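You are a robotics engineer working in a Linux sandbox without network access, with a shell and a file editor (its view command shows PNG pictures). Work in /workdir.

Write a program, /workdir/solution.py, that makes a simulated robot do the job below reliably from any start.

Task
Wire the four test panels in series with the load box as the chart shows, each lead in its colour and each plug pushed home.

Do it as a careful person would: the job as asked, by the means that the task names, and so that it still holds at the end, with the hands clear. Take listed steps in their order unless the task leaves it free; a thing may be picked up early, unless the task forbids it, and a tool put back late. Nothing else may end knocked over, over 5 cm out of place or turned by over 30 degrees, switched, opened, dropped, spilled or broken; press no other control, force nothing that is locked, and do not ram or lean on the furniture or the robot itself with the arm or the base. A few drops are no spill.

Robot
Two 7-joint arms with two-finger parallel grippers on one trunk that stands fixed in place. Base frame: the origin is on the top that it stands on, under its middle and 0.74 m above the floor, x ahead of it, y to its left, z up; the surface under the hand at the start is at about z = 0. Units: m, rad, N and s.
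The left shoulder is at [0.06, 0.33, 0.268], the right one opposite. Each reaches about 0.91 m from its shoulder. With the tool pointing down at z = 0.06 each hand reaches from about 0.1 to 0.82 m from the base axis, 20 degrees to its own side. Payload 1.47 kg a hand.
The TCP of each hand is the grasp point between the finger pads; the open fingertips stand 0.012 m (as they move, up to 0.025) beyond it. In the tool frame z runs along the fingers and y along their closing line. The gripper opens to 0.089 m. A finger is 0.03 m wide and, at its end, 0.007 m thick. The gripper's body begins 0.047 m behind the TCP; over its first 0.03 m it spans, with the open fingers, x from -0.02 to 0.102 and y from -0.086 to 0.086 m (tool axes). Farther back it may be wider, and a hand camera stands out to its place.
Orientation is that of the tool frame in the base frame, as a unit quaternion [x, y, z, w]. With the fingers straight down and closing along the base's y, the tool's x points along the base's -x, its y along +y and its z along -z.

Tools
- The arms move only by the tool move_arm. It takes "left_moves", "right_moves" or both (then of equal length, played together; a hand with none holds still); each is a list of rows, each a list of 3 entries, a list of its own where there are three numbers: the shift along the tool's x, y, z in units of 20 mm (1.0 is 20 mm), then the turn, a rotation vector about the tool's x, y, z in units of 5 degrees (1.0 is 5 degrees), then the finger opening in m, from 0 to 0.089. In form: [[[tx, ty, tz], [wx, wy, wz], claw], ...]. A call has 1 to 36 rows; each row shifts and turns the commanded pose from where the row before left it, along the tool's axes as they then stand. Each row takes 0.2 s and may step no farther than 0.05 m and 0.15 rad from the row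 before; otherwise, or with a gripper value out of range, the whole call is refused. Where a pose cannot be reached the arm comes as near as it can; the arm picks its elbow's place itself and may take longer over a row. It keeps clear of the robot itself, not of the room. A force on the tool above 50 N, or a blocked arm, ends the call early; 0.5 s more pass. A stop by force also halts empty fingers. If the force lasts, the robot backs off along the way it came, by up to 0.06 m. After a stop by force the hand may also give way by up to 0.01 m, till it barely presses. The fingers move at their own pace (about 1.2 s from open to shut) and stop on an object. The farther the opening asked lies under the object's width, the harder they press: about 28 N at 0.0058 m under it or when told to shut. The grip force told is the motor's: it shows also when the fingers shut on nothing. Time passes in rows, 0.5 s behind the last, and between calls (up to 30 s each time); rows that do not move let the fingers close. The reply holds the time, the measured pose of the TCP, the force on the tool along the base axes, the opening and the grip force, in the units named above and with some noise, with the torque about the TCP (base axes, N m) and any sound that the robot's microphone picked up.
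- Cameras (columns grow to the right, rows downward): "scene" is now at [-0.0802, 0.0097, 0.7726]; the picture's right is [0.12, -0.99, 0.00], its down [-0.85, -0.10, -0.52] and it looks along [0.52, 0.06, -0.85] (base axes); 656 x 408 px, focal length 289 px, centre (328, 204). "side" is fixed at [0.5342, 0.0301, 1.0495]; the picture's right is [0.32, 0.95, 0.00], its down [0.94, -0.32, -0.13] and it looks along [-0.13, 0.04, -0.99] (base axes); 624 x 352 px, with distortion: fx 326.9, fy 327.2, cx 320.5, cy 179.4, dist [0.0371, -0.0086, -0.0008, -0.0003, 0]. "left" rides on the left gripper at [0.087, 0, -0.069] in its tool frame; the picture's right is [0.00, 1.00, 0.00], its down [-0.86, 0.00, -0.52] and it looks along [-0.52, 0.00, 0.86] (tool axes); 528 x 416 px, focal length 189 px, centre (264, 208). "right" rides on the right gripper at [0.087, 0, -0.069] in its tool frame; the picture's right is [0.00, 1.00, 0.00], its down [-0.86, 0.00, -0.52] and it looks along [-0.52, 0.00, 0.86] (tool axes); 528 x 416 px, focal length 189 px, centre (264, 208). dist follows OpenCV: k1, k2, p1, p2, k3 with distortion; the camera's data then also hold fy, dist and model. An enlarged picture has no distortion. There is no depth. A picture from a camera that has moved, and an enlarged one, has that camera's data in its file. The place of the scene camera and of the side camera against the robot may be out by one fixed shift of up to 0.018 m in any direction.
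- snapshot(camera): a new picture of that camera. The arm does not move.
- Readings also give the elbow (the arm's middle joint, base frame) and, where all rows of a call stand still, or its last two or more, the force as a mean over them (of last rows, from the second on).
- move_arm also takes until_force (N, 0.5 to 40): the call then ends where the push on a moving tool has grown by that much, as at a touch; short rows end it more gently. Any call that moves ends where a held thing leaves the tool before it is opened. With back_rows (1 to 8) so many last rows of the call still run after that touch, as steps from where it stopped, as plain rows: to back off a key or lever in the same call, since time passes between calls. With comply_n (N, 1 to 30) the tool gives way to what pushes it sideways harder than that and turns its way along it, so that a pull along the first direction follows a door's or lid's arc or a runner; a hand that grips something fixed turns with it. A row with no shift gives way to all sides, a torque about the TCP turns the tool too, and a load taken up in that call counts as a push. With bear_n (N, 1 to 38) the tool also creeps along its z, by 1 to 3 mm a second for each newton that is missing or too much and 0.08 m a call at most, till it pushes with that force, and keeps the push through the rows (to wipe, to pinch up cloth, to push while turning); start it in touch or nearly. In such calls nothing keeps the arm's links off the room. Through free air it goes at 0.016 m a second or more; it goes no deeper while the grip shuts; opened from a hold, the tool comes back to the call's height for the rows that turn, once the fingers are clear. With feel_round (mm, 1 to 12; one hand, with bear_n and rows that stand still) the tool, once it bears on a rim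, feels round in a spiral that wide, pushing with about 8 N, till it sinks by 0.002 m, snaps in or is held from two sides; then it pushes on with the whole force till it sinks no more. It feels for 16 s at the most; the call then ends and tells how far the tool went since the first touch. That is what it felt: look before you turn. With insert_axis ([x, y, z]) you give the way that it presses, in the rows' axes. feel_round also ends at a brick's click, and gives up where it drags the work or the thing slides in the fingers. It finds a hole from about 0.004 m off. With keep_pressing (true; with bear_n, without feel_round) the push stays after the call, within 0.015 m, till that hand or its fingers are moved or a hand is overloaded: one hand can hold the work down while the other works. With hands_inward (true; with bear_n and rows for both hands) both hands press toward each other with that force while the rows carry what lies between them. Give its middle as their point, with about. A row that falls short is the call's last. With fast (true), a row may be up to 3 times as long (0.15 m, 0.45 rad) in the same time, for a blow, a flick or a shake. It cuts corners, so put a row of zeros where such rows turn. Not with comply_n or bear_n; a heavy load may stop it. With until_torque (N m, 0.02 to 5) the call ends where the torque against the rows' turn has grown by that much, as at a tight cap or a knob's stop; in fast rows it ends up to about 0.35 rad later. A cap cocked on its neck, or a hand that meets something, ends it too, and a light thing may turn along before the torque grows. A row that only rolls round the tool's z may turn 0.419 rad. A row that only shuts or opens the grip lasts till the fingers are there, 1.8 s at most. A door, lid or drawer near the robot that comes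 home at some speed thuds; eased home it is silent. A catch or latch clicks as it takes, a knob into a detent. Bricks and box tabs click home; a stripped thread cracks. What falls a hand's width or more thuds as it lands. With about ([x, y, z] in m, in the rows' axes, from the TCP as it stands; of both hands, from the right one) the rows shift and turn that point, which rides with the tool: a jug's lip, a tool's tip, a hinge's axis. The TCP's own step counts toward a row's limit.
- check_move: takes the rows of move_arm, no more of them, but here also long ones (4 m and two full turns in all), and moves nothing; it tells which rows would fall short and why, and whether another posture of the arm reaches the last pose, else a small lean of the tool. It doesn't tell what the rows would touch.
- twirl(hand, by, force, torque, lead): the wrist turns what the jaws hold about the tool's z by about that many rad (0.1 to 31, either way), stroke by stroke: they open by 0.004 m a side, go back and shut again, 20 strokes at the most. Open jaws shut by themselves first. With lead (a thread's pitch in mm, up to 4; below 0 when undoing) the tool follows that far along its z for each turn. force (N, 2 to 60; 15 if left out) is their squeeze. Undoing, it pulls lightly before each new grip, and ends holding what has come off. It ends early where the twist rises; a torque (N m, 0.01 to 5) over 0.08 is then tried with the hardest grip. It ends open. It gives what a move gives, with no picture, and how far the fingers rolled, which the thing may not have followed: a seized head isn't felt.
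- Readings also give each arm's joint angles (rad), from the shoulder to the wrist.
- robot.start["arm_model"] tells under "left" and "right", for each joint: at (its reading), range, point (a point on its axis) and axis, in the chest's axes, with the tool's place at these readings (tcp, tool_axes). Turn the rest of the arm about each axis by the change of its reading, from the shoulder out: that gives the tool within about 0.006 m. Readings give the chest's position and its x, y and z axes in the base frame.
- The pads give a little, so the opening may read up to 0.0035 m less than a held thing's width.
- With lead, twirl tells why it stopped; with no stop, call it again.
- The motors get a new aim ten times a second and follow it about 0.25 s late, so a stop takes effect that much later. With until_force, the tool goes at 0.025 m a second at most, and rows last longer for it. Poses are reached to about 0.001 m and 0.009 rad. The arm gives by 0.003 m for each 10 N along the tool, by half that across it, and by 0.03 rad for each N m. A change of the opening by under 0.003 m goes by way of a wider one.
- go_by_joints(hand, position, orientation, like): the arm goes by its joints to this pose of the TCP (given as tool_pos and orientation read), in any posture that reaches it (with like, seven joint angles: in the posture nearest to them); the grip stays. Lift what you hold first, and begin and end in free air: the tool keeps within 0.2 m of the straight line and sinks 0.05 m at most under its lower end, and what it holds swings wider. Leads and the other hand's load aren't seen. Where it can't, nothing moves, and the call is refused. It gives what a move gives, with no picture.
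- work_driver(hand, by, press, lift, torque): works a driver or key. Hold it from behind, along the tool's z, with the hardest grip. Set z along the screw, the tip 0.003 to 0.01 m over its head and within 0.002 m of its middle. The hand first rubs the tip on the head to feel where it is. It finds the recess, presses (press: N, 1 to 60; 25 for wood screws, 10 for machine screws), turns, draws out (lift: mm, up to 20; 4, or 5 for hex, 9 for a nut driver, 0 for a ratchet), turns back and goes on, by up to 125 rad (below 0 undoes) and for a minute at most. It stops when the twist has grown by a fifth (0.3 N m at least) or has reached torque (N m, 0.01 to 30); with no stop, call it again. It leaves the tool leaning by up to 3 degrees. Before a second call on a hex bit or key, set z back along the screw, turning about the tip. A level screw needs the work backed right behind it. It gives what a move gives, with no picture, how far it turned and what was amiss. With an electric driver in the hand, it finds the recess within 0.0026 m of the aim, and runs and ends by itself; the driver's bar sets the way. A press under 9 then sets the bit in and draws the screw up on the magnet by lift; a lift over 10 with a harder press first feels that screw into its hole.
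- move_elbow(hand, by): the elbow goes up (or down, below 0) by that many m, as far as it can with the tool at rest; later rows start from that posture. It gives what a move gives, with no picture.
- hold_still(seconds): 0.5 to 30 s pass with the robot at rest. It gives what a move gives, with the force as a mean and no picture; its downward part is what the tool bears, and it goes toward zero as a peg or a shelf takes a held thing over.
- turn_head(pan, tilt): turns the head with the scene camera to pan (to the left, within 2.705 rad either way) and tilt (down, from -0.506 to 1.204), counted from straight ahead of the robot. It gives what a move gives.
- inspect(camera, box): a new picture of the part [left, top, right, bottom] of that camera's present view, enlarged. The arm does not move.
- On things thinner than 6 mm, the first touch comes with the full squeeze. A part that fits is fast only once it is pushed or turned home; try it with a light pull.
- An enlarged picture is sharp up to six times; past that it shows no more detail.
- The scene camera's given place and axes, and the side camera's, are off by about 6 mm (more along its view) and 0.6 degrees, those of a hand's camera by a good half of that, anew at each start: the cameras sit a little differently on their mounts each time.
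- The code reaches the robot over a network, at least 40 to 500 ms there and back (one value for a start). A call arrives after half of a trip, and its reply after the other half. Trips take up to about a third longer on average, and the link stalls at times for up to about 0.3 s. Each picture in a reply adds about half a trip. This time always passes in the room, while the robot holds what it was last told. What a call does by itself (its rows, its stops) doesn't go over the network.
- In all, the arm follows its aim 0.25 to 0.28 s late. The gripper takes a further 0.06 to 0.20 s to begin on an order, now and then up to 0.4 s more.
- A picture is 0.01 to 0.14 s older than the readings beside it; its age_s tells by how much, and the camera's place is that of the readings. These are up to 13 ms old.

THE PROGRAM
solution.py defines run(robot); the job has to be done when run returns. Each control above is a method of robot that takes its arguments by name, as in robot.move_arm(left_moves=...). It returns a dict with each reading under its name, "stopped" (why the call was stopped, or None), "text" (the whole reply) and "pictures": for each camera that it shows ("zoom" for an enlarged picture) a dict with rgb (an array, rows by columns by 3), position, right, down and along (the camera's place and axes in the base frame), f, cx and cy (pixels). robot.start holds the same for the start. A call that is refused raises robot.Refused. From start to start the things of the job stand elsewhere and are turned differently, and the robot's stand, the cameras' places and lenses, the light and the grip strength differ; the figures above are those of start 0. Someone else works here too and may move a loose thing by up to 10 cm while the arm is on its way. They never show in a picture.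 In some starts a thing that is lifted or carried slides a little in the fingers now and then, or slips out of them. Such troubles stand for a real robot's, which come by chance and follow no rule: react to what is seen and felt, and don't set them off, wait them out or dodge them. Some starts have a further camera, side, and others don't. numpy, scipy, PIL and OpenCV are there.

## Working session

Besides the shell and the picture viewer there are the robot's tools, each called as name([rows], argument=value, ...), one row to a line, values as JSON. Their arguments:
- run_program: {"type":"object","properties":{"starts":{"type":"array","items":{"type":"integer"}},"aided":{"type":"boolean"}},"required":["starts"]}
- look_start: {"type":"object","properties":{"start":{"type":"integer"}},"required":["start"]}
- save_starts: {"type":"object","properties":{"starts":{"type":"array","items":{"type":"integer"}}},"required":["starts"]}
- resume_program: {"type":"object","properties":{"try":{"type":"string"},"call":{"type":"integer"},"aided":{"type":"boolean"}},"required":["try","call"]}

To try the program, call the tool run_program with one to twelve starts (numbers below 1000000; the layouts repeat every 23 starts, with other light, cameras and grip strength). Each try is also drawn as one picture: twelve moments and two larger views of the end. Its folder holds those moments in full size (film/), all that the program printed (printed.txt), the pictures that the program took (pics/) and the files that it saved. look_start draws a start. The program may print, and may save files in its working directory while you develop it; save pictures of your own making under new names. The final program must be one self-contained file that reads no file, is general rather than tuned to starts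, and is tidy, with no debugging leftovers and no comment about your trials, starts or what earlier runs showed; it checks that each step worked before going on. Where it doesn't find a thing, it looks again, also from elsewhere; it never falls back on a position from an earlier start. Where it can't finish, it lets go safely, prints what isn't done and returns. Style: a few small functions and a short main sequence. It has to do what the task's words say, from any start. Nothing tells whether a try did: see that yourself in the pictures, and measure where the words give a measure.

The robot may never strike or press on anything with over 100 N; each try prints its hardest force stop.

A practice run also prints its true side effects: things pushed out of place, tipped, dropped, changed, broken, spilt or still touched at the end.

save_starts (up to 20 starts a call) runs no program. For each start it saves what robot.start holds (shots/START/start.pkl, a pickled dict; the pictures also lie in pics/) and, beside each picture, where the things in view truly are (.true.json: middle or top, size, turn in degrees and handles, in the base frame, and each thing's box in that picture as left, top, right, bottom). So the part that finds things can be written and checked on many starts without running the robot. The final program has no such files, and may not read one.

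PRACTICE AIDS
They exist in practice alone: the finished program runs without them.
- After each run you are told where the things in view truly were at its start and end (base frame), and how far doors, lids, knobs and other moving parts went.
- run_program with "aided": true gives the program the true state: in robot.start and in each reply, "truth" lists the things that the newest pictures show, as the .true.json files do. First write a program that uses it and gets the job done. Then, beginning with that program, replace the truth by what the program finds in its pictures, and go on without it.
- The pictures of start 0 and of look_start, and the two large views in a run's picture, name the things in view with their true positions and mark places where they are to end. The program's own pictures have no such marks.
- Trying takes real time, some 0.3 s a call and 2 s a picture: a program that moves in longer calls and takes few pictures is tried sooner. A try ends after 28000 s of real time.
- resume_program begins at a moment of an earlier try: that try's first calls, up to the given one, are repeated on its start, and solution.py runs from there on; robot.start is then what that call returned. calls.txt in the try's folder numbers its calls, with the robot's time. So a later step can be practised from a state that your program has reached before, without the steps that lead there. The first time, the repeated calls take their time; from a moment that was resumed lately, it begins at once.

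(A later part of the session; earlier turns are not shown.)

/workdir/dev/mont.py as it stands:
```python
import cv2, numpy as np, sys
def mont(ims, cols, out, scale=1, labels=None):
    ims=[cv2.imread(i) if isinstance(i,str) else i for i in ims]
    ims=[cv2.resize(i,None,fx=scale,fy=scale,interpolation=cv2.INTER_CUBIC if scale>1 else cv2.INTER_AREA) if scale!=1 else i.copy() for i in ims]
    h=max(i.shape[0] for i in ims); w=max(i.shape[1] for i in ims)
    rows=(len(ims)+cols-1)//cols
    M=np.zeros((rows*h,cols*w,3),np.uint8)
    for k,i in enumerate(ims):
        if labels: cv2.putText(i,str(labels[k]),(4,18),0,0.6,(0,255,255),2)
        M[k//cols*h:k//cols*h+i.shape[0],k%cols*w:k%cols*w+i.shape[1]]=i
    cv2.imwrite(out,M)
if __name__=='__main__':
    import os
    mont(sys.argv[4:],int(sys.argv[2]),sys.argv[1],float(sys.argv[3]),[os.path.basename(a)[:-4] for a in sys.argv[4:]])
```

View /workdir/tmp/a.png

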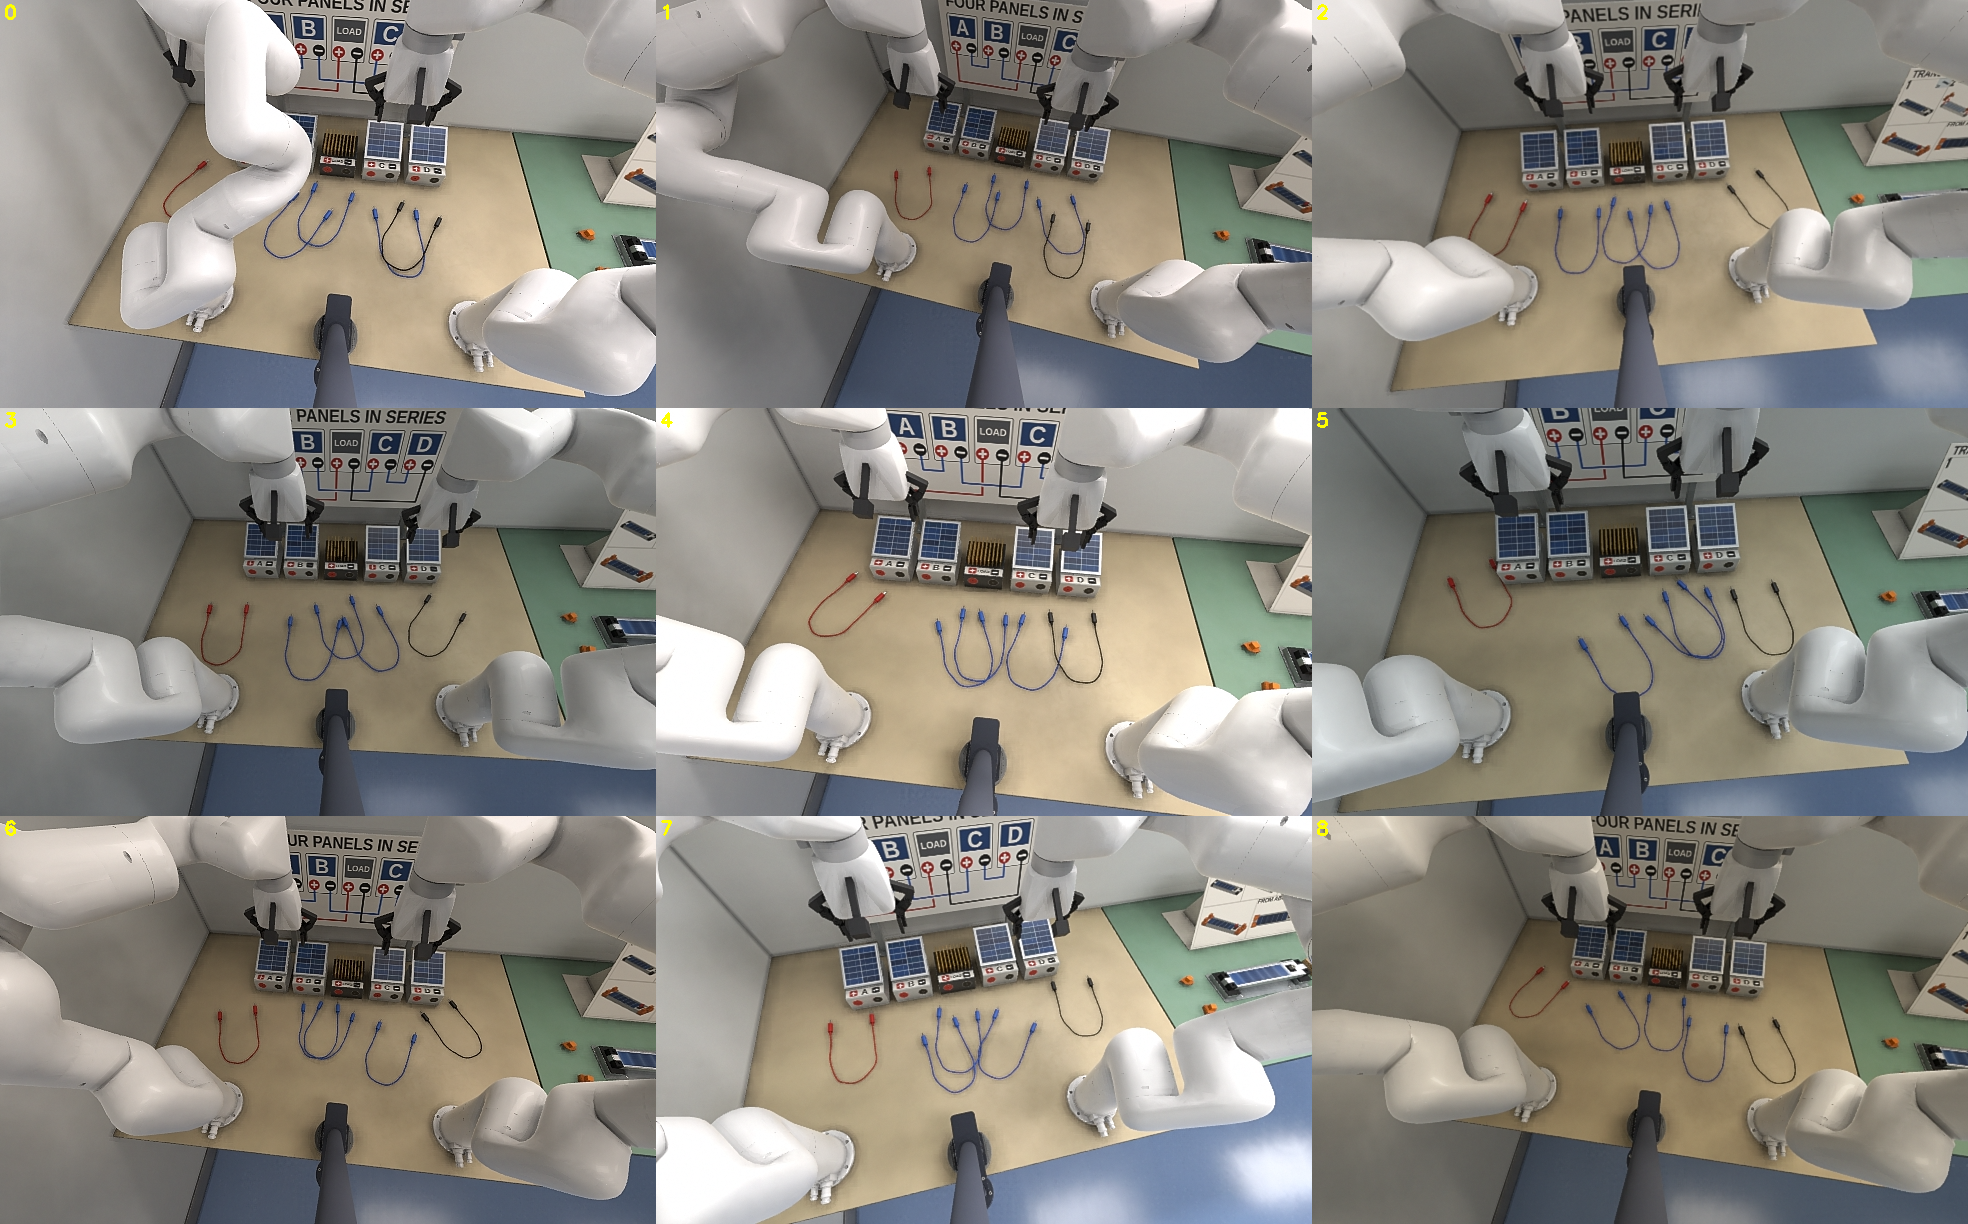

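View /workdir/tmp/b.png

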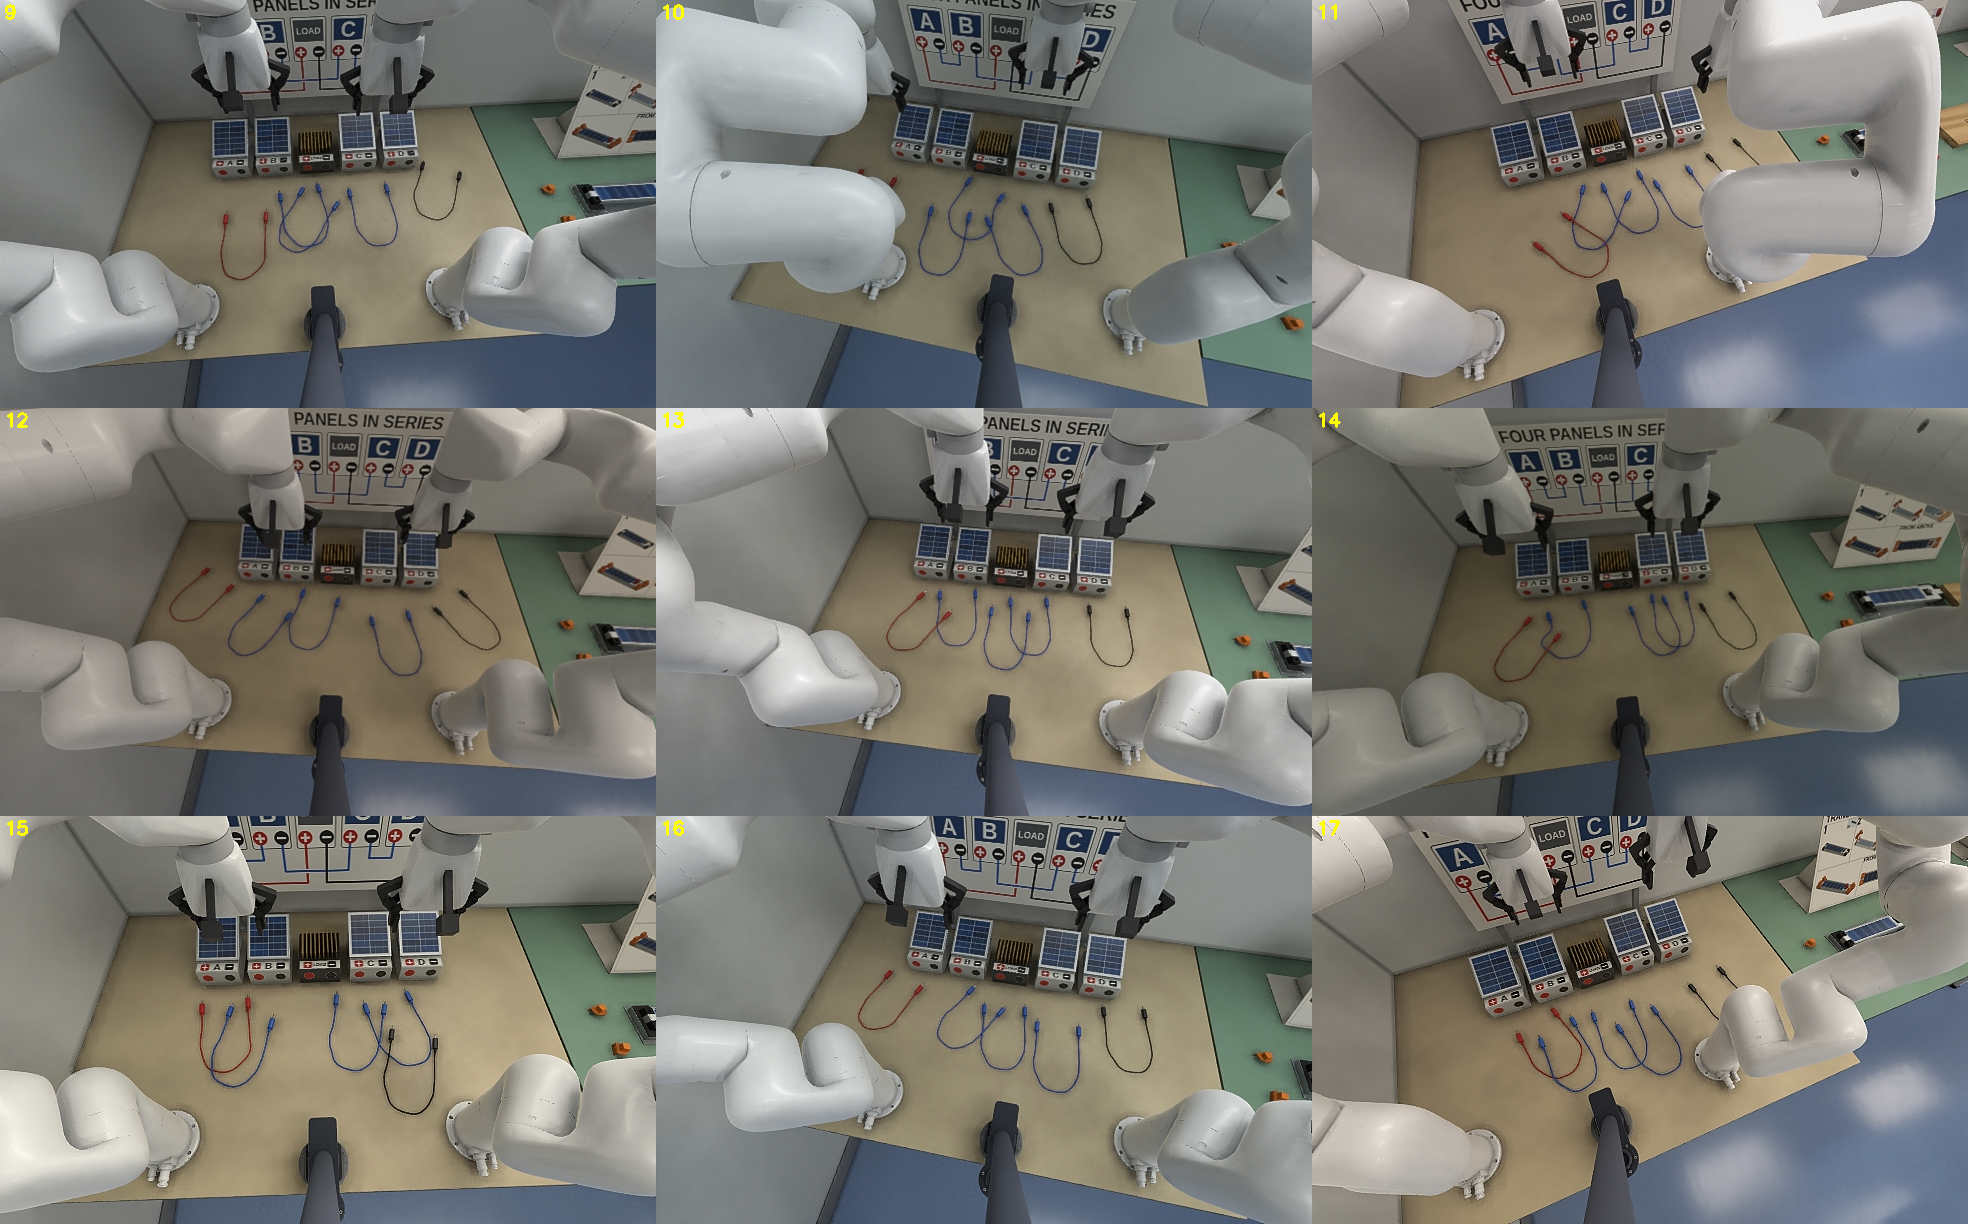

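View /workdir/tmp/c.png

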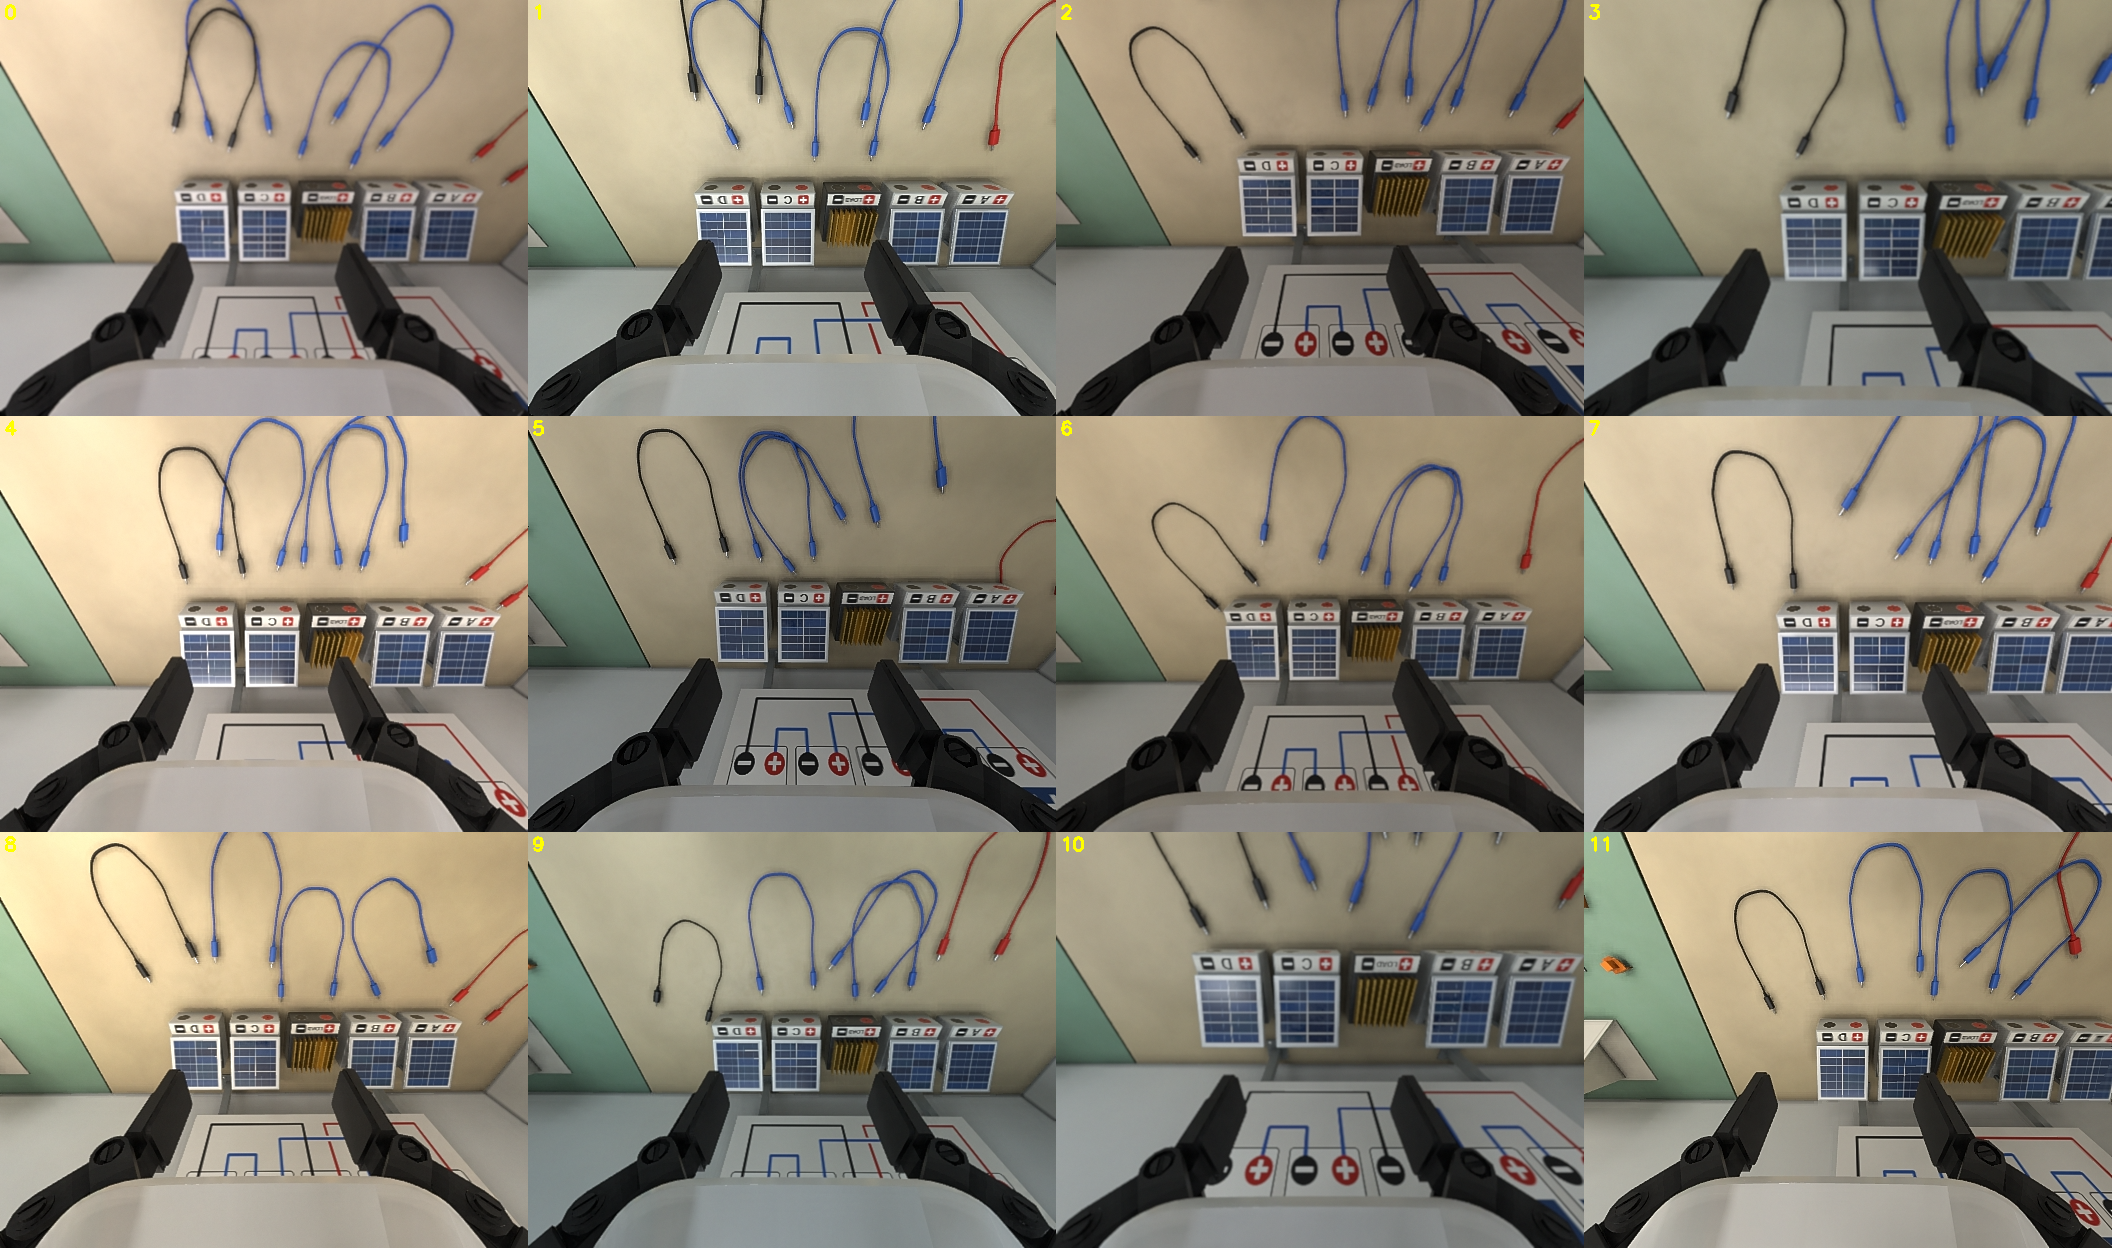

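```bash
cd /workdir; python3 -c "
import json,glob,pickle
for i in range(23):
    T={}
    for f in glob.glob(f'shots/{i}/pics/*.true.json'):
        for t in json.load(open(f))['things']:
            T[(t['name'],tuple(t['centre']))]=t
    s=pickle.load(open(f'shots/{i}/start.pkl','rb'))
    print(i,{k:(round(v['f']),v['rgb'].shape[:2]) for k,v in s['pictures'].items()}, s['pictures']['scene']['position'], s['head pan, tilt'])
    print('   L',s['left_tool_pos'],s['left_joint angles'],'R',s['right_tool_pos'],s['right_joint angles'])
    print('   ',' '.join(f\"{t['name'][:3]}({t['centre'][0]:.2f},{t['centre'][1]:.2f},{t['centre'][2]*1000:.0f};{t['yaw']+90:.0f})\" for t in sorted(T.values(),key=lambda t:-t['centre'][1]) if 'plug' in t['name']), set(k[0] for k in T)-{'red lead','blue lead','black lead','red plug','blue plug','black plug'})
"
python3 -c "
import sys; sys.path.insert(0,'dev')
from mont import *
mont([f'shots/{i}/pics/000_scene.png' for i in range(18,23)],3,'tmp/a.png',labels=range(18,23))"
```

```text
0 {'scene': (289, (408, 656)), 'right': (189, (416, 528)), 'left': (189, (416, 528)), 'side': (327, (352, 624))} [-0.0802  0.0097  0.7726] [0.12, 1.025]
   L [0.5239, 0.3915, 0.2769] [1.143, 1.052, -1.923, 1.852, 0.97, 1.721, 2.29] R [0.3814, -0.0882, 0.3467] [0.806, -0.26, -0.138, 1.967, -0.037, 1.431, -2.463]
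    red(0.46,0.49,7;-29) red(0.40,0.38,7;-29) blu(0.38,0.17,7;-26) blu(0.42,0.11,7;-11) blu(0.32,0.06,7;-26) blu(0.39,-0.01,7;-13) blu(0.35,-0.08,7;12) bla(0.38,-0.15,7;-23) blu(0.36,-0.20,7;6) bla(0.34,-0.26,7;-25) set()
1 {'scene': (249, (408, 656)), 'right': (189, (416, 528)), 'left': (189, (416, 528)), 'side': (419, (352, 624))} [-0.0874  0.0167  0.7673] [0.227, 1.094]
   L [0.3722, 0.2754, 0.3218] [1.381, -0.92, -0.759, 2.234, -0.581, 1.653, -2.335] R [0.3836, -0.0785, 0.3322] [0.759, -0.236, -0.086, 1.988, -0.021, 1.388, -2.463]
    red(0.33,0.44,7;21) red(0.37,0.33,7;21) blu(0.33,0.18,7;-2) blu(0.39,0.09,7;1) blu(0.33,0.06,7;-1) blu(0.40,-0.03,7;1) blu(0.33,-0.08,7;17) bla(0.29,-0.14,7;-6) blu(0.37,-0.20,7;20) bla(0.28,-0.25,7;-5) set()
2 {'scene': (268, (408, 656)), 'right': (189, (416, 528)), 'left': (189, (416, 528)), 'side': (332, (352, 624))} [-0.088  -0.0056  0.7654] [-0.079, 1.121]
   L [0.3739, 0.1161, 0.3389] [0.684, -0.335, -0.072, 2.059, -0.024, 1.415, -2.522] R [0.3528, -0.17, 0.3502] [1.096, -0.552, -0.433, 2.143, -0.222, 1.51, -2.407]
    red(0.35,0.45,7;-18) red(0.31,0.33,7;-18) blu(0.28,0.22,7;-3) blu(0.27,0.10,7;-3) blu(0.31,0.05,7;-16) blu(0.26,0.00,7;9) blu(0.27,-0.07,7;-11) blu(0.28,-0.12,7;11) bla(0.32,-0.33,7;24) bla(0.37,-0.44,7;24) set()
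3 {'scene': (268, (408, 656)), 'right': (189, (416, 528)), 'left': (189, (416, 528)), 'side': (448, (352, 624))} [-0.0822  0.0033  0.7703] [0.044, 1.056]
   L [0.3705, 0.1274, 0.3225] [1.066, -0.403, -0.396, 2.133, -0.155, 1.388, -2.414] R [0.4101, -0.2144, 0.2748] [1.37, -0.607, -0.843, 2.25, -0.452, 1.349, -2.41]
    red(0.33,0.42,7;3) red(0.34,0.30,7;3) blu(0.30,0.15,7;0) blu(0.35,0.07,7;16) blu(0.30,-0.00,7;-12) blu(0.31,-0.02,7;23) blu(0.39,-0.04,7;16) blu(0.35,-0.13,7;23) bla(0.40,-0.29,7;-33) bla(0.34,-0.39,7;-33) set()
4 {'scene': (322, (408, 656)), 'right': (189, (416, 528)), 'left': (189, (416, 528)), 'side': (303, (352, 624))} [-0.0803  0.0091  0.7724] [0.113, 1.028]
   L [0.4018, 0.2302, 0.3284] [1.447, -0.717, -0.815, 2.128, -0.501, 1.555, -2.36] R [0.3769, -0.1061, 0.3173] [0.824, -0.316, -0.178, 2.1, -0.056, 1.353, -2.475]
    red(0.46,0.44,7;-30) red(0.40,0.34,7;-30) blu(0.33,0.15,7;20) blu(0.37,0.10,7;0) blu(0.37,0.04,7;19) blu(0.36,-0.03,7;1) blu(0.37,-0.07,7;-14) bla(0.39,-0.15,7;8) blu(0.34,-0.19,7;-10) bla(0.40,-0.27,7;4) set()
5 {'scene': (314, (408, 656)), 'right': (189, (416, 528)), 'left': (189, (416, 528)), 'side': (425, (352, 624))} [-0.0863 -0.0056  0.7669] [-0.077, 1.1]
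   L [0.3637, 0.1453, 0.3432] [1.073, -0.461, -0.407, 2.112, -0.178, 1.461, -2.417] R [0.3577, -0.1597, 0.3659] [1.126, -0.511, -0.442, 2.07, -0.211, 1.543, -2.4]
    red(0.43,0.47,7;28) red(0.49,0.36,7;28) blu(0.22,0.10,7;28) blu(0.28,-0.00,7;28) blu(0.28,-0.07,7;38) blu(0.35,-0.12,7;10) blu(0.38,-0.17,7;37) blu(0.35,-0.24,7;14) bla(0.34,-0.31,7;7) bla(0.35,-0.42,7;7) set()
6 {'scene': (263, (408, 656)), 'right': (189, (416, 528)), 'left': (189, (416, 528)), 'side': (443, (352, 624))} [-0.0813  0.0074  0.7713] [0.094, 1.042]
   L [0.4292, 0.1728, 0.2989] [0.688, -0.271, -0.251, 2.108, -0.07, 1.297, -2.677] R [0.3711, -0.1251, 0.3479] [1.052, -0.389, -0.377, 2.051, -0.141, 1.456, -2.423]
    red(0.35,0.42,7;18) red(0.38,0.31,7;18) blu(0.41,0.14,7;4) blu(0.42,0.09,7;-17) blu(0.42,0.03,7;5) blu(0.39,-0.03,7;-12) blu(0.36,-0.12,7;-18) blu(0.33,-0.23,7;-18) bla(0.41,-0.27,7;32) bla(0.48,-0.38,7;32) set()
7 {'scene': (294, (408, 656)), 'right': (189, (416, 528)), 'left': (189, (416, 528)), 'side': (400, (352, 624))} [-0.0833 -0.0155  0.7706] [-0.199, 1.051]
   L [0.3807, 0.0925, 0.3714] [0.836, -0.262, -0.168, 1.899, -0.044, 1.503, -2.463] R [0.3935, -0.2433, 0.2933] [1.311, -0.721, -0.784, 2.262, -0.49, 1.452, -2.41]
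    red(0.42,0.34,7;3) red(0.42,0.22,7;3) blu(0.32,0.07,7;8) blu(0.40,0.02,7;-13) blu(0.36,-0.03,7;10) blu(0.37,-0.09,7;-6) blu(0.36,-0.15,7;-32) blu(0.29,-0.24,7;-36) bla(0.42,-0.35,7;-5) bla(0.41,-0.47,7;-5) set()
8 {'scene': (262, (408, 656)), 'right': (189, (416, 528)), 'left': (189, (416, 528)), 'side': (379, (352, 624))} [-0.0837  0.0104  0.7696] [0.136, 1.065]
   L [0.3483, 0.179, 0.3434] [0.92, -0.552, -0.319, 2.189, -0.166, 1.484, -2.482] R [0.3727, -0.1195, 0.3631] [1.035, -0.363, -0.354, 1.99, -0.124, 1.494, -2.429]
    red(0.48,0.45,7;-25) red(0.43,0.34,7;-25) blu(0.34,0.24,7;36) blu(0.41,0.14,7;36) blu(0.41,0.04,7;2) blu(0.42,-0.08,7;2) blu(0.34,-0.10,7;-5) blu(0.33,-0.22,7;-5) bla(0.33,-0.27,7;20) bla(0.37,-0.38,7;20) set()
9 {'scene': (283, (408, 656)), 'right': (189, (416, 528)), 'left': (189, (416, 528)), 'side': (466, (352, 624))} [-0.0817 -0.0057  0.7709] [-0.073, 1.047]
   L [0.373, 0.1195, 0.3782] [1.051, -0.354, -0.361, 1.939, -0.124, 1.538, -2.428] R [0.3652, -0.1419, 0.3622] [1.012, -0.431, -0.353, 2.046, -0.145, 1.506, -2.443]
    red(0.32,0.28,7;0) red(0.32,0.16,7;0) blu(0.38,0.12,7;8) blu(0.40,0.05,7;-28) blu(0.41,-0.00,7;13) blu(0.34,-0.05,7;-34) blu(0.38,-0.10,7;6) blu(0.39,-0.22,7;6) bla(0.47,-0.35,7;-24) bla(0.42,-0.46,7;-24) set()
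10 {'scene': (270, (408, 656)), 'right': (189, (416, 528)), 'left': (189, (416, 528)), 'side': (428, (352, 624))} [-0.0865  0.0144  0.7676] [0.192, 1.089]
   L [0.3911, 0.3617, 0.2781] [-0.949, -0.665, 0.663, 2.344, 0.398, 1.367, 2.658] R [0.4625, -0.0162, 0.3309] [0.442, 0.112, 0.237, 1.616, -0.026, 1.417, -2.459]
    red(0.34,0.52,7;-5) red(0.33,0.40,7;-5) blu(0.25,0.25,7;1) blu(0.38,0.16,7;-20) blu(0.25,0.13,7;1) blu(0.25,0.07,7;30) blu(0.33,0.04,7;-20) blu(0.31,-0.03,7;30) bla(0.33,-0.11,7;19) bla(0.37,-0.23,7;19) set()
11 {'scene': (285, (408, 656)), 'right': (189, (416, 528)), 'left': (189, (416, 528)), 'side': (318, (352, 624))} [-0.0875 -0.0226  0.7686] [-0.302, 1.077]
   L [0.463, 0.001, 0.3591] [0.546, 0.157, 0.155, 1.475, -0.024, 1.511, -2.44] R [0.3712, -0.3603, 0.3329] [-0.935, -0.719, 0.572, 2.238, 0.365, 1.541, 2.646]
    red(0.25,0.16,7;36) red(0.32,0.07,7;38) blu(0.39,0.01,7;-24) blu(0.38,-0.06,7;7) blu(0.33,-0.12,7;-38) blu(0.40,-0.18,7;8) blu(0.35,-0.22,7;10) blu(0.37,-0.34,7;10) bla(0.40,-0.42,7;16) bla(0.43,-0.53,7;16) set()
12 {'scene': (273, (408, 656)), 'right': (189, (416, 528)), 'left': (189, (416, 528)), 'side': (345, (352, 624))} [-0.0815  0.0049  0.7709] [0.063, 1.047]
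   L [0.3715, 0.1236, 0.3103] [1.066, -0.393, -0.4, 2.159, -0.154, 1.351, -2.412] R [0.415, -0.2047, 0.2856] [1.389, -0.569, -0.841, 2.201, -0.424, 1.363, -2.417]
    red(0.50,0.45,7;-33) red(0.43,0.35,7;-33) blu(0.40,0.24,7;-32) blu(0.34,0.14,7;-30) blu(0.42,0.11,7;-13) blu(0.40,-0.01,7;-13) blu(0.33,-0.12,7;13) blu(0.36,-0.23,7;13) bla(0.38,-0.33,7;37) bla(0.45,-0.42,7;37) set()
13 {'scene': (268, (408, 656)), 'right': (189, (416, 528)), 'left': (189, (416, 528)), 'side': (440, (352, 624))} [-0.0815  0.0095  0.7714] [0.12, 1.04]
   L [0.3747, 0.1138, 0.3665] [0.764, -0.321, -0.131, 1.967, -0.042, 1.494, -2.499] R [0.3632, -0.1465, 0.376] [1.059, -0.445, -0.386, 2.009, -0.162, 1.55, -2.429]
    red(0.39,0.29,7;-31) blu(0.40,0.23,7;9) red(0.33,0.19,7;-32) blu(0.42,0.11,7;9) blu(0.36,0.05,7;-3) blu(0.41,-0.01,7;6) blu(0.35,-0.07,7;-3) blu(0.42,-0.13,7;6) bla(0.41,-0.27,7;1) bla(0.41,-0.39,7;1) set()
14 {'scene': (262, (408, 656)), 'right': (189, (416, 528)), 'left': (189, (416, 528)), 'side': (466, (352, 624))} [-0.0809 -0.0102  0.772 ] [-0.127, 1.033]
   L [0.3453, 0.1845, 0.3648] [1.065, -0.588, -0.41, 2.128, -0.223, 1.564, -2.423] R [0.3655, -0.1403, 0.3549] [1.025, -0.431, -0.363, 2.063, -0.15, 1.485, -2.436]
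    red(0.38,0.29,7;-36) blu(0.38,0.23,7;17) red(0.30,0.20,7;-37) blu(0.42,0.11,7;17) blu(0.38,-0.04,7;13) blu(0.41,-0.12,7;0) blu(0.40,-0.16,7;13) blu(0.41,-0.24,7;0) bla(0.36,-0.28,7;17) bla(0.40,-0.40,7;17) set()
15 {'scene': (339, (408, 656)), 'right': (189, (416, 528)), 'left': (189, (416, 528)), 'side': (471, (352, 624))} [-0.0821 -0.0026  0.7704] [-0.033, 1.054]
   L [0.3623, 0.1486, 0.3238] [1.073, -0.48, -0.417, 2.178, -0.19, 1.41, -2.412] R [0.3466, -0.1823, 0.3407] [1.066, -0.597, -0.424, 2.199, -0.234, 1.499, -2.414]
    red(0.39,0.31,7;8) blu(0.38,0.24,7;-12) red(0.41,0.19,7;7) blu(0.34,0.13,7;-11) blu(0.41,-0.04,7;-7) blu(0.38,-0.12,7;12) blu(0.37,-0.17,7;-13) bla(0.30,-0.18,7;-13) blu(0.41,-0.24,7;16) bla(0.27,-0.28,7;-12) set()
16 {'scene': (296, (408, 656)), 'right': (189, (416, 528)), 'left': (189, (416, 528)), 'side': (458, (352, 624))} [-0.0844  0.0146  0.7695] [0.19, 1.065]
   L [0.3259, 0.2173, 0.3717] [0.929, -0.679, -0.337, 2.175, -0.209, 1.616, -2.487] R [0.3709, -0.1258, 0.367] [1.023, -0.379, -0.347, 1.991, -0.127, 1.508, -2.436]
    red(0.43,0.43,7;-19) red(0.39,0.32,7;-19) blu(0.42,0.16,7;-29) blu(0.36,0.11,7;8) blu(0.36,0.06,7;-29) blu(0.38,-0.01,7;7) blu(0.33,-0.05,7;3) blu(0.34,-0.17,7;3) bla(0.42,-0.24,7;7) bla(0.43,-0.36,7;7) set()
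17 {'scene': (283, (408, 656)), 'right': (189, (416, 528)), 'left': (189, (416, 528)), 'side': (314, (352, 624))} [-0.093  -0.0272  0.7655] [-0.386, 1.119]
   L [0.4628, -0.0069, 0.2914] [0.431, 0.166, 0.291, 1.665, -0.049, 1.319, -2.409] R [0.3647, -0.2847, 0.3761] [1.312, -0.852, -0.668, 2.089, -0.494, 1.756, -2.41]
    red(0.33,0.17,7;10) blu(0.29,0.11,7;4) red(0.37,0.05,7;19) blu(0.32,0.01,7;9) blu(0.31,-0.05,7;-2) blu(0.25,-0.11,7;10) blu(0.31,-0.17,7;-2) blu(0.27,-0.23,7;10) bla(0.29,-0.37,7;11) bla(0.32,-0.49,7;11) set()
18 {'scene': (281, (408, 656)), 'right': (189, (416, 528)), 'left': (189, (416, 528)), 'side': (413, (352, 624))} [-0.0815  0.0089  0.7713] [0.113, 1.042]
   L [0.4353, 0.1578, 0.2907] [0.695, -0.229, -0.237, 2.094, -0.056, 1.271, -2.662] R [0.3591, -0.1562, 0.3289] [1.051, -0.501, -0.403, 2.18, -0.192, 1.431, -2.423]
    red(0.41,0.39,7;-21) red(0.37,0.27,7;-21) blu(0.43,0.22,7;-8) blu(0.41,0.10,7;-8) blu(0.40,0.06,7;-10) blu(0.42,-0.01,7;-27) blu(0.38,-0.06,7;-10) blu(0.36,-0.12,7;-26) bla(0.39,-0.31,7;-19) bla(0.35,-0.43,7;-19) set()
19 {'scene': (302, (408, 656)), 'right': (189, (416, 528)), 'left': (189, (416, 528)), 'side': (399, (352, 624))} [-0.0847  0.0206  0.7705] [0.267, 1.052]
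   L [0.3234, 0.2207, 0.3802] [1.1, -0.726, -0.428, 2.147, -0.281, 1.67, -2.4] R [0.5345, -0.0947, 0.2771] [0.033, 0.195, 0.475, 1.682, -0.093, 1.285, -2.616]
    red(0.41,0.52,7;-13) red(0.38,0.40,7;-13) blu(0.28,0.24,7;21) blu(0.39,0.19,7;-1) blu(0.33,0.13,7;16) blu(0.38,0.07,7;1) blu(0.34,0.01,7;-19) blu(0.30,-0.10,7;-19) bla(0.38,-0.11,7;0) bla(0.38,-0.23,7;0) set()
20 {'scene': (333, (408, 656)), 'right': (189, (416, 528)), 'left': (189, (416, 528)), 'side': (396, (352, 624))} [-0.0806  0.0128  0.7726] [0.161, 1.026]
   L [0.4416, 0.1391, 0.2944] [1.311, -0.251, -0.759, 2.035, -0.18, 1.295, -2.525] R [0.3724, -0.1209, 0.3429] [1.065, -0.38, -0.384, 2.058, -0.141, 1.44, -2.417]
    red(0.40,0.43,7;-28) red(0.34,0.32,7;-28) blu(0.36,0.21,7;1) blu(0.38,0.14,7;3) blu(0.36,0.09,7;1) blu(0.39,0.02,7;3) blu(0.39,-0.03,7;-7) blu(0.38,-0.15,7;-7) bla(0.41,-0.26,7;-1) bla(0.41,-0.38,7;-1) set()
21 {'scene': (272, (408, 656)), 'right': (189, (416, 528)), 'left': (189, (416, 528)), 'side': (473, (352, 624))} [-0.0809  0.0018  0.7714] [0.023, 1.04]
   L [0.3765, 0.1075, 0.3252] [0.874, -0.321, -0.22, 2.079, -0.07, 1.377, -2.463] R [0.3875, -0.2531, 0.2827] [1.279, -0.757, -0.78, 2.311, -0.51, 1.442, -2.414]
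    red(0.34,0.34,7;32) red(0.40,0.23,7;32) blu(0.37,0.07,7;-13) blu(0.36,0.01,7;14) blu(0.35,-0.06,7;-20) blu(0.40,-0.12,7;18) blu(0.35,-0.17,7;20) blu(0.40,-0.28,7;20) bla(0.40,-0.34,7;-6) bla(0.39,-0.46,7;-6) set()
22 {'scene': (260, (408, 656)), 'right': (189, (416, 528)), 'left': (189, (416, 528)), 'side': (399, (352, 624))} [-0.0835 -0.0114  0.7698] [-0.148, 1.061]
   L [0.3742, 0.1155, 0.3097] [0.89, -0.346, -0.244, 2.143, -0.086, 1.337, -2.463] R [0.3693, -0.1298, 0.3473] [1.049, -0.405, -0.377, 2.065, -0.147, 1.457, -2.426]
    red(0.34,0.40,7;37) red(0.41,0.30,7;37) blu(0.33,0.14,7;7) blu(0.36,0.06,7;15) blu(0.33,0.02,7;13) blu(0.34,-0.04,7;26) blu(0.39,-0.11,7;-23) blu(0.37,-0.23,7;-20) bla(0.38,-0.29,7;7) bla(0.40,-0.41,7;7) set()
```

View /workdir/tmp/a.png

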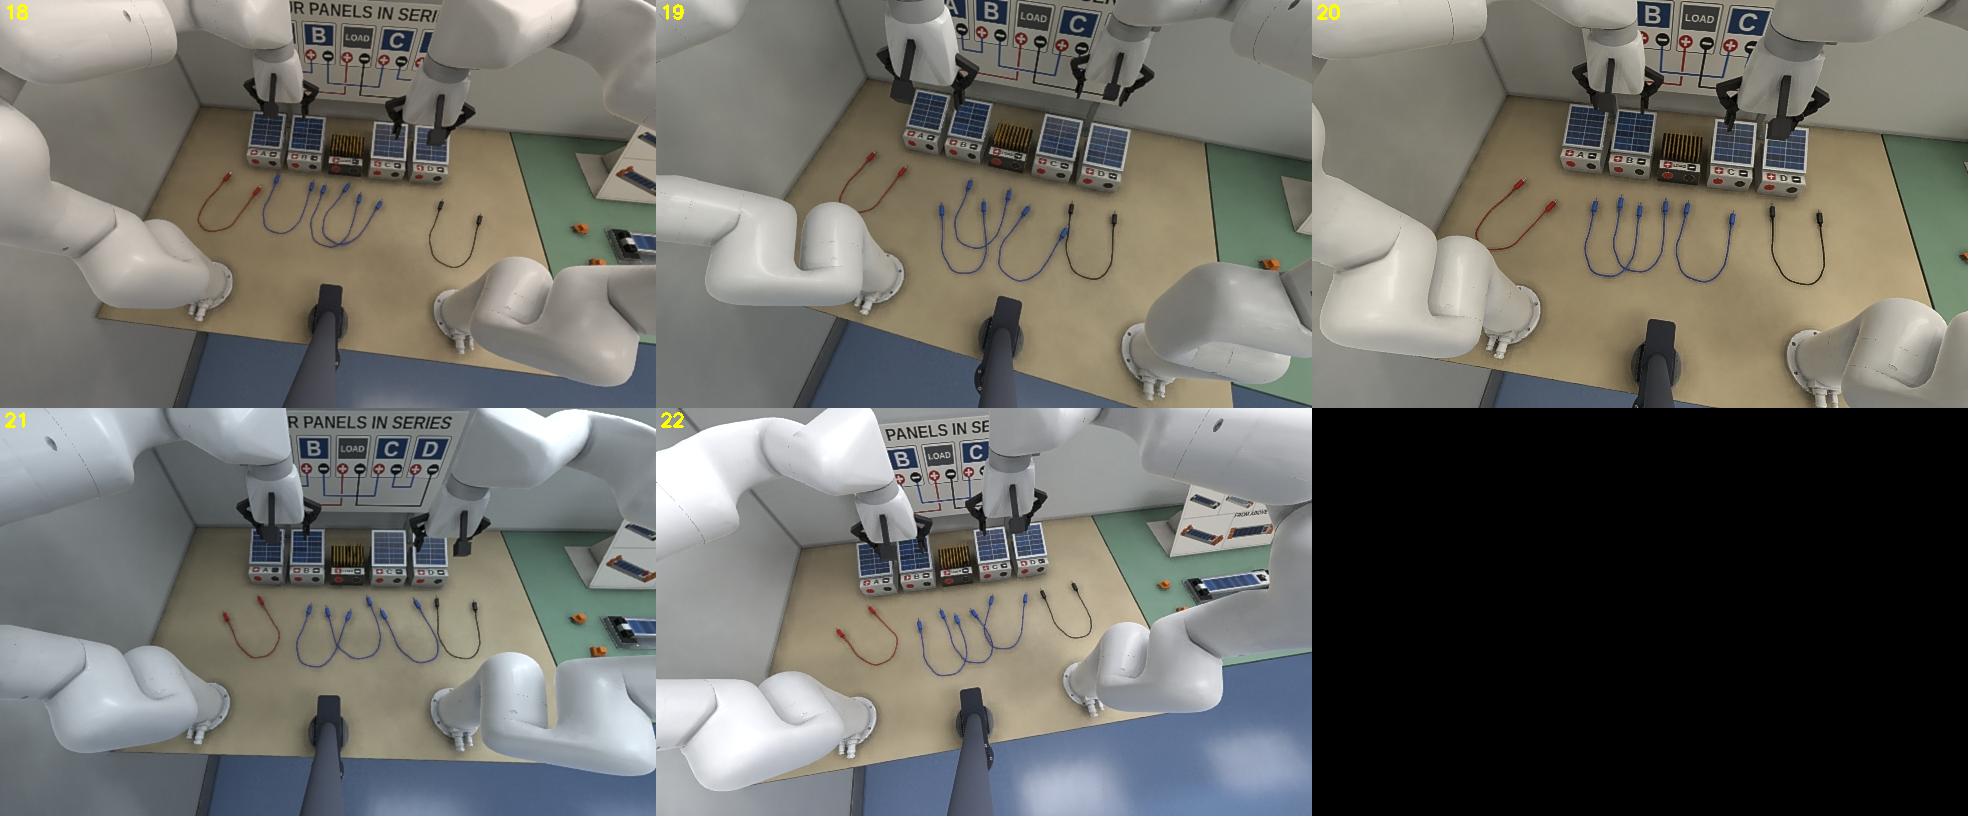

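```bash
cd /workdir; cat > dev/lib0.py <<'E'
import numpy as np, cv2, pickle, time
from scipy.spatial.transform import Rotation as Rot, Slerp
DOWN = np.diag([-1., 1., -1.])
def tool(yaw=0., pitch=0.):
    """pitch>0: fingers lean forward."""
    return Rot.from_euler('ZY', [yaw, -pitch], degrees=True).as_matrix() @ DOWN
class Rig:
    def __init__(s, robot):
        s.r = robot; s.last = robot.start; s.n = 0
        s.claw = {h: min(0.089, s.last[h + '_width']) for h in ('left', 'right')}
    def pose(s, h):
        return np.array(s.last[h + '_tool_pos']), Rot.from_quat(s.last[h + '_orientation']).as_matrix()
    def rows(s, h, way, step=0.04, turn=0.13):
        p, R = s.pose(h); out = []
        for q, Q, c in way:
            q = np.array(q, float)
            rv = Rot.from_matrix(R.T @ Q).as_rotvec()
            n = max(1, int(np.ceil(max(np.linalg.norm(q - p) / step, np.linalg.norm(rv) / turn))))
            d = (q - p) / n
            if c is not None: s.claw[h] = c
            for i in range(n):
                out.append([(R.T @ d / 0.02).tolist(), (np.degrees(rv / n) / 5).tolist(), s.claw[h]])
                R = R @ Rot.from_rotvec(rv / n).as_matrix()
            p = q
        return out
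    def go(s, h, q, Q, c=None, step=0.04, **kw):
        rows = s.rows(h, [(q, Q, c)], step)
        t = time.time()
        s.last = s.r.move_arm(**{h + '_moves': rows}, **kw)
        p, R = s.pose(h)
        print('go', h, np.round(q, 4), 'err', np.round((p - q) * 1000, 1), np.round(np.degrees(Rot.from_matrix(R @ Q.T).as_rotvec()), 2), s.last['stopped'], 'F', s.last[h + '_force'], 'w', s.last[h + '_width'], 'J', s.last[h + '_joint angles'], list(s.last['pictures']), 't', s.last['t'], round(time.time() - t, 1))
        return s.last
    def pic(s, cam, box=None, name=None):
        t = time.time()
        r = s.r.inspect(camera=cam, box=[int(b) for b in box]) if box is not None else s.r.snapshot(camera=cam)
        P = list(r['pictures'].values())[0]
        s.n += 1
        name = name or f'p{s.n:02d}'
        P = dict(P); P['read'] = {k: v for k, v in s.last.items() if k != 'pictures'}; P['truth'] = r.get('truth')
        pickle.dump(P, open(name + '.pkl', 'wb'))
        cv2.imwrite(name + '.png', P['rgb'][..., ::-1])
        print('pic', name, cam, box, P['rgb'].shape, P['f'], P['cx'], P['cy'], [k for k in r if k != 'pictures'][:6], r.get('t'), round(time.time() - t, 1))
        return P
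E
cat dev/lib0.py > solution.py; cat >> solution.py <<'E'
def run(robot):
    g = Rig(robot)
    g.go('left', [0.35, 0.45, 0.35], tool())
    print(g.last['text'])
    g.go('right', [0.35, -0.42, 0.35], tool())
    g.pic('scene')
    g.pic('scene', [250, 70, 470, 200])
    g.pic('scene', [220, 150, 450, 290])
    r = robot.turn_head(pan=0.0, tilt=0.7); print(r['text'])
    g.pic('scene')
    g.pic('scene', [200, 80, 420, 240])
    g.go('right', [0.40, -0.1, 0.12], tool(0, 0))
    g.pic('right')
    g.go('right', [0.42, -0.1, 0.08], tool(0, 30), 0.03)
    g.pic('right')
    g.pic('right', [164, 100, 364, 300])
    g.pic('right', [220, 180, 308, 268])
    g.go('right', [0.45, -0.1, 0.045], tool(0, 0), 0.013)
    g.pic('right')
    g.pic('right', [164, 160, 364, 360])
    g.go('right', [0.37, -0.2, 0.05], tool(20, 0), 0.04)
    g.pic('right')
    g.pic('right', [204, 130, 324, 250])
E
```

```text
(no output)
```

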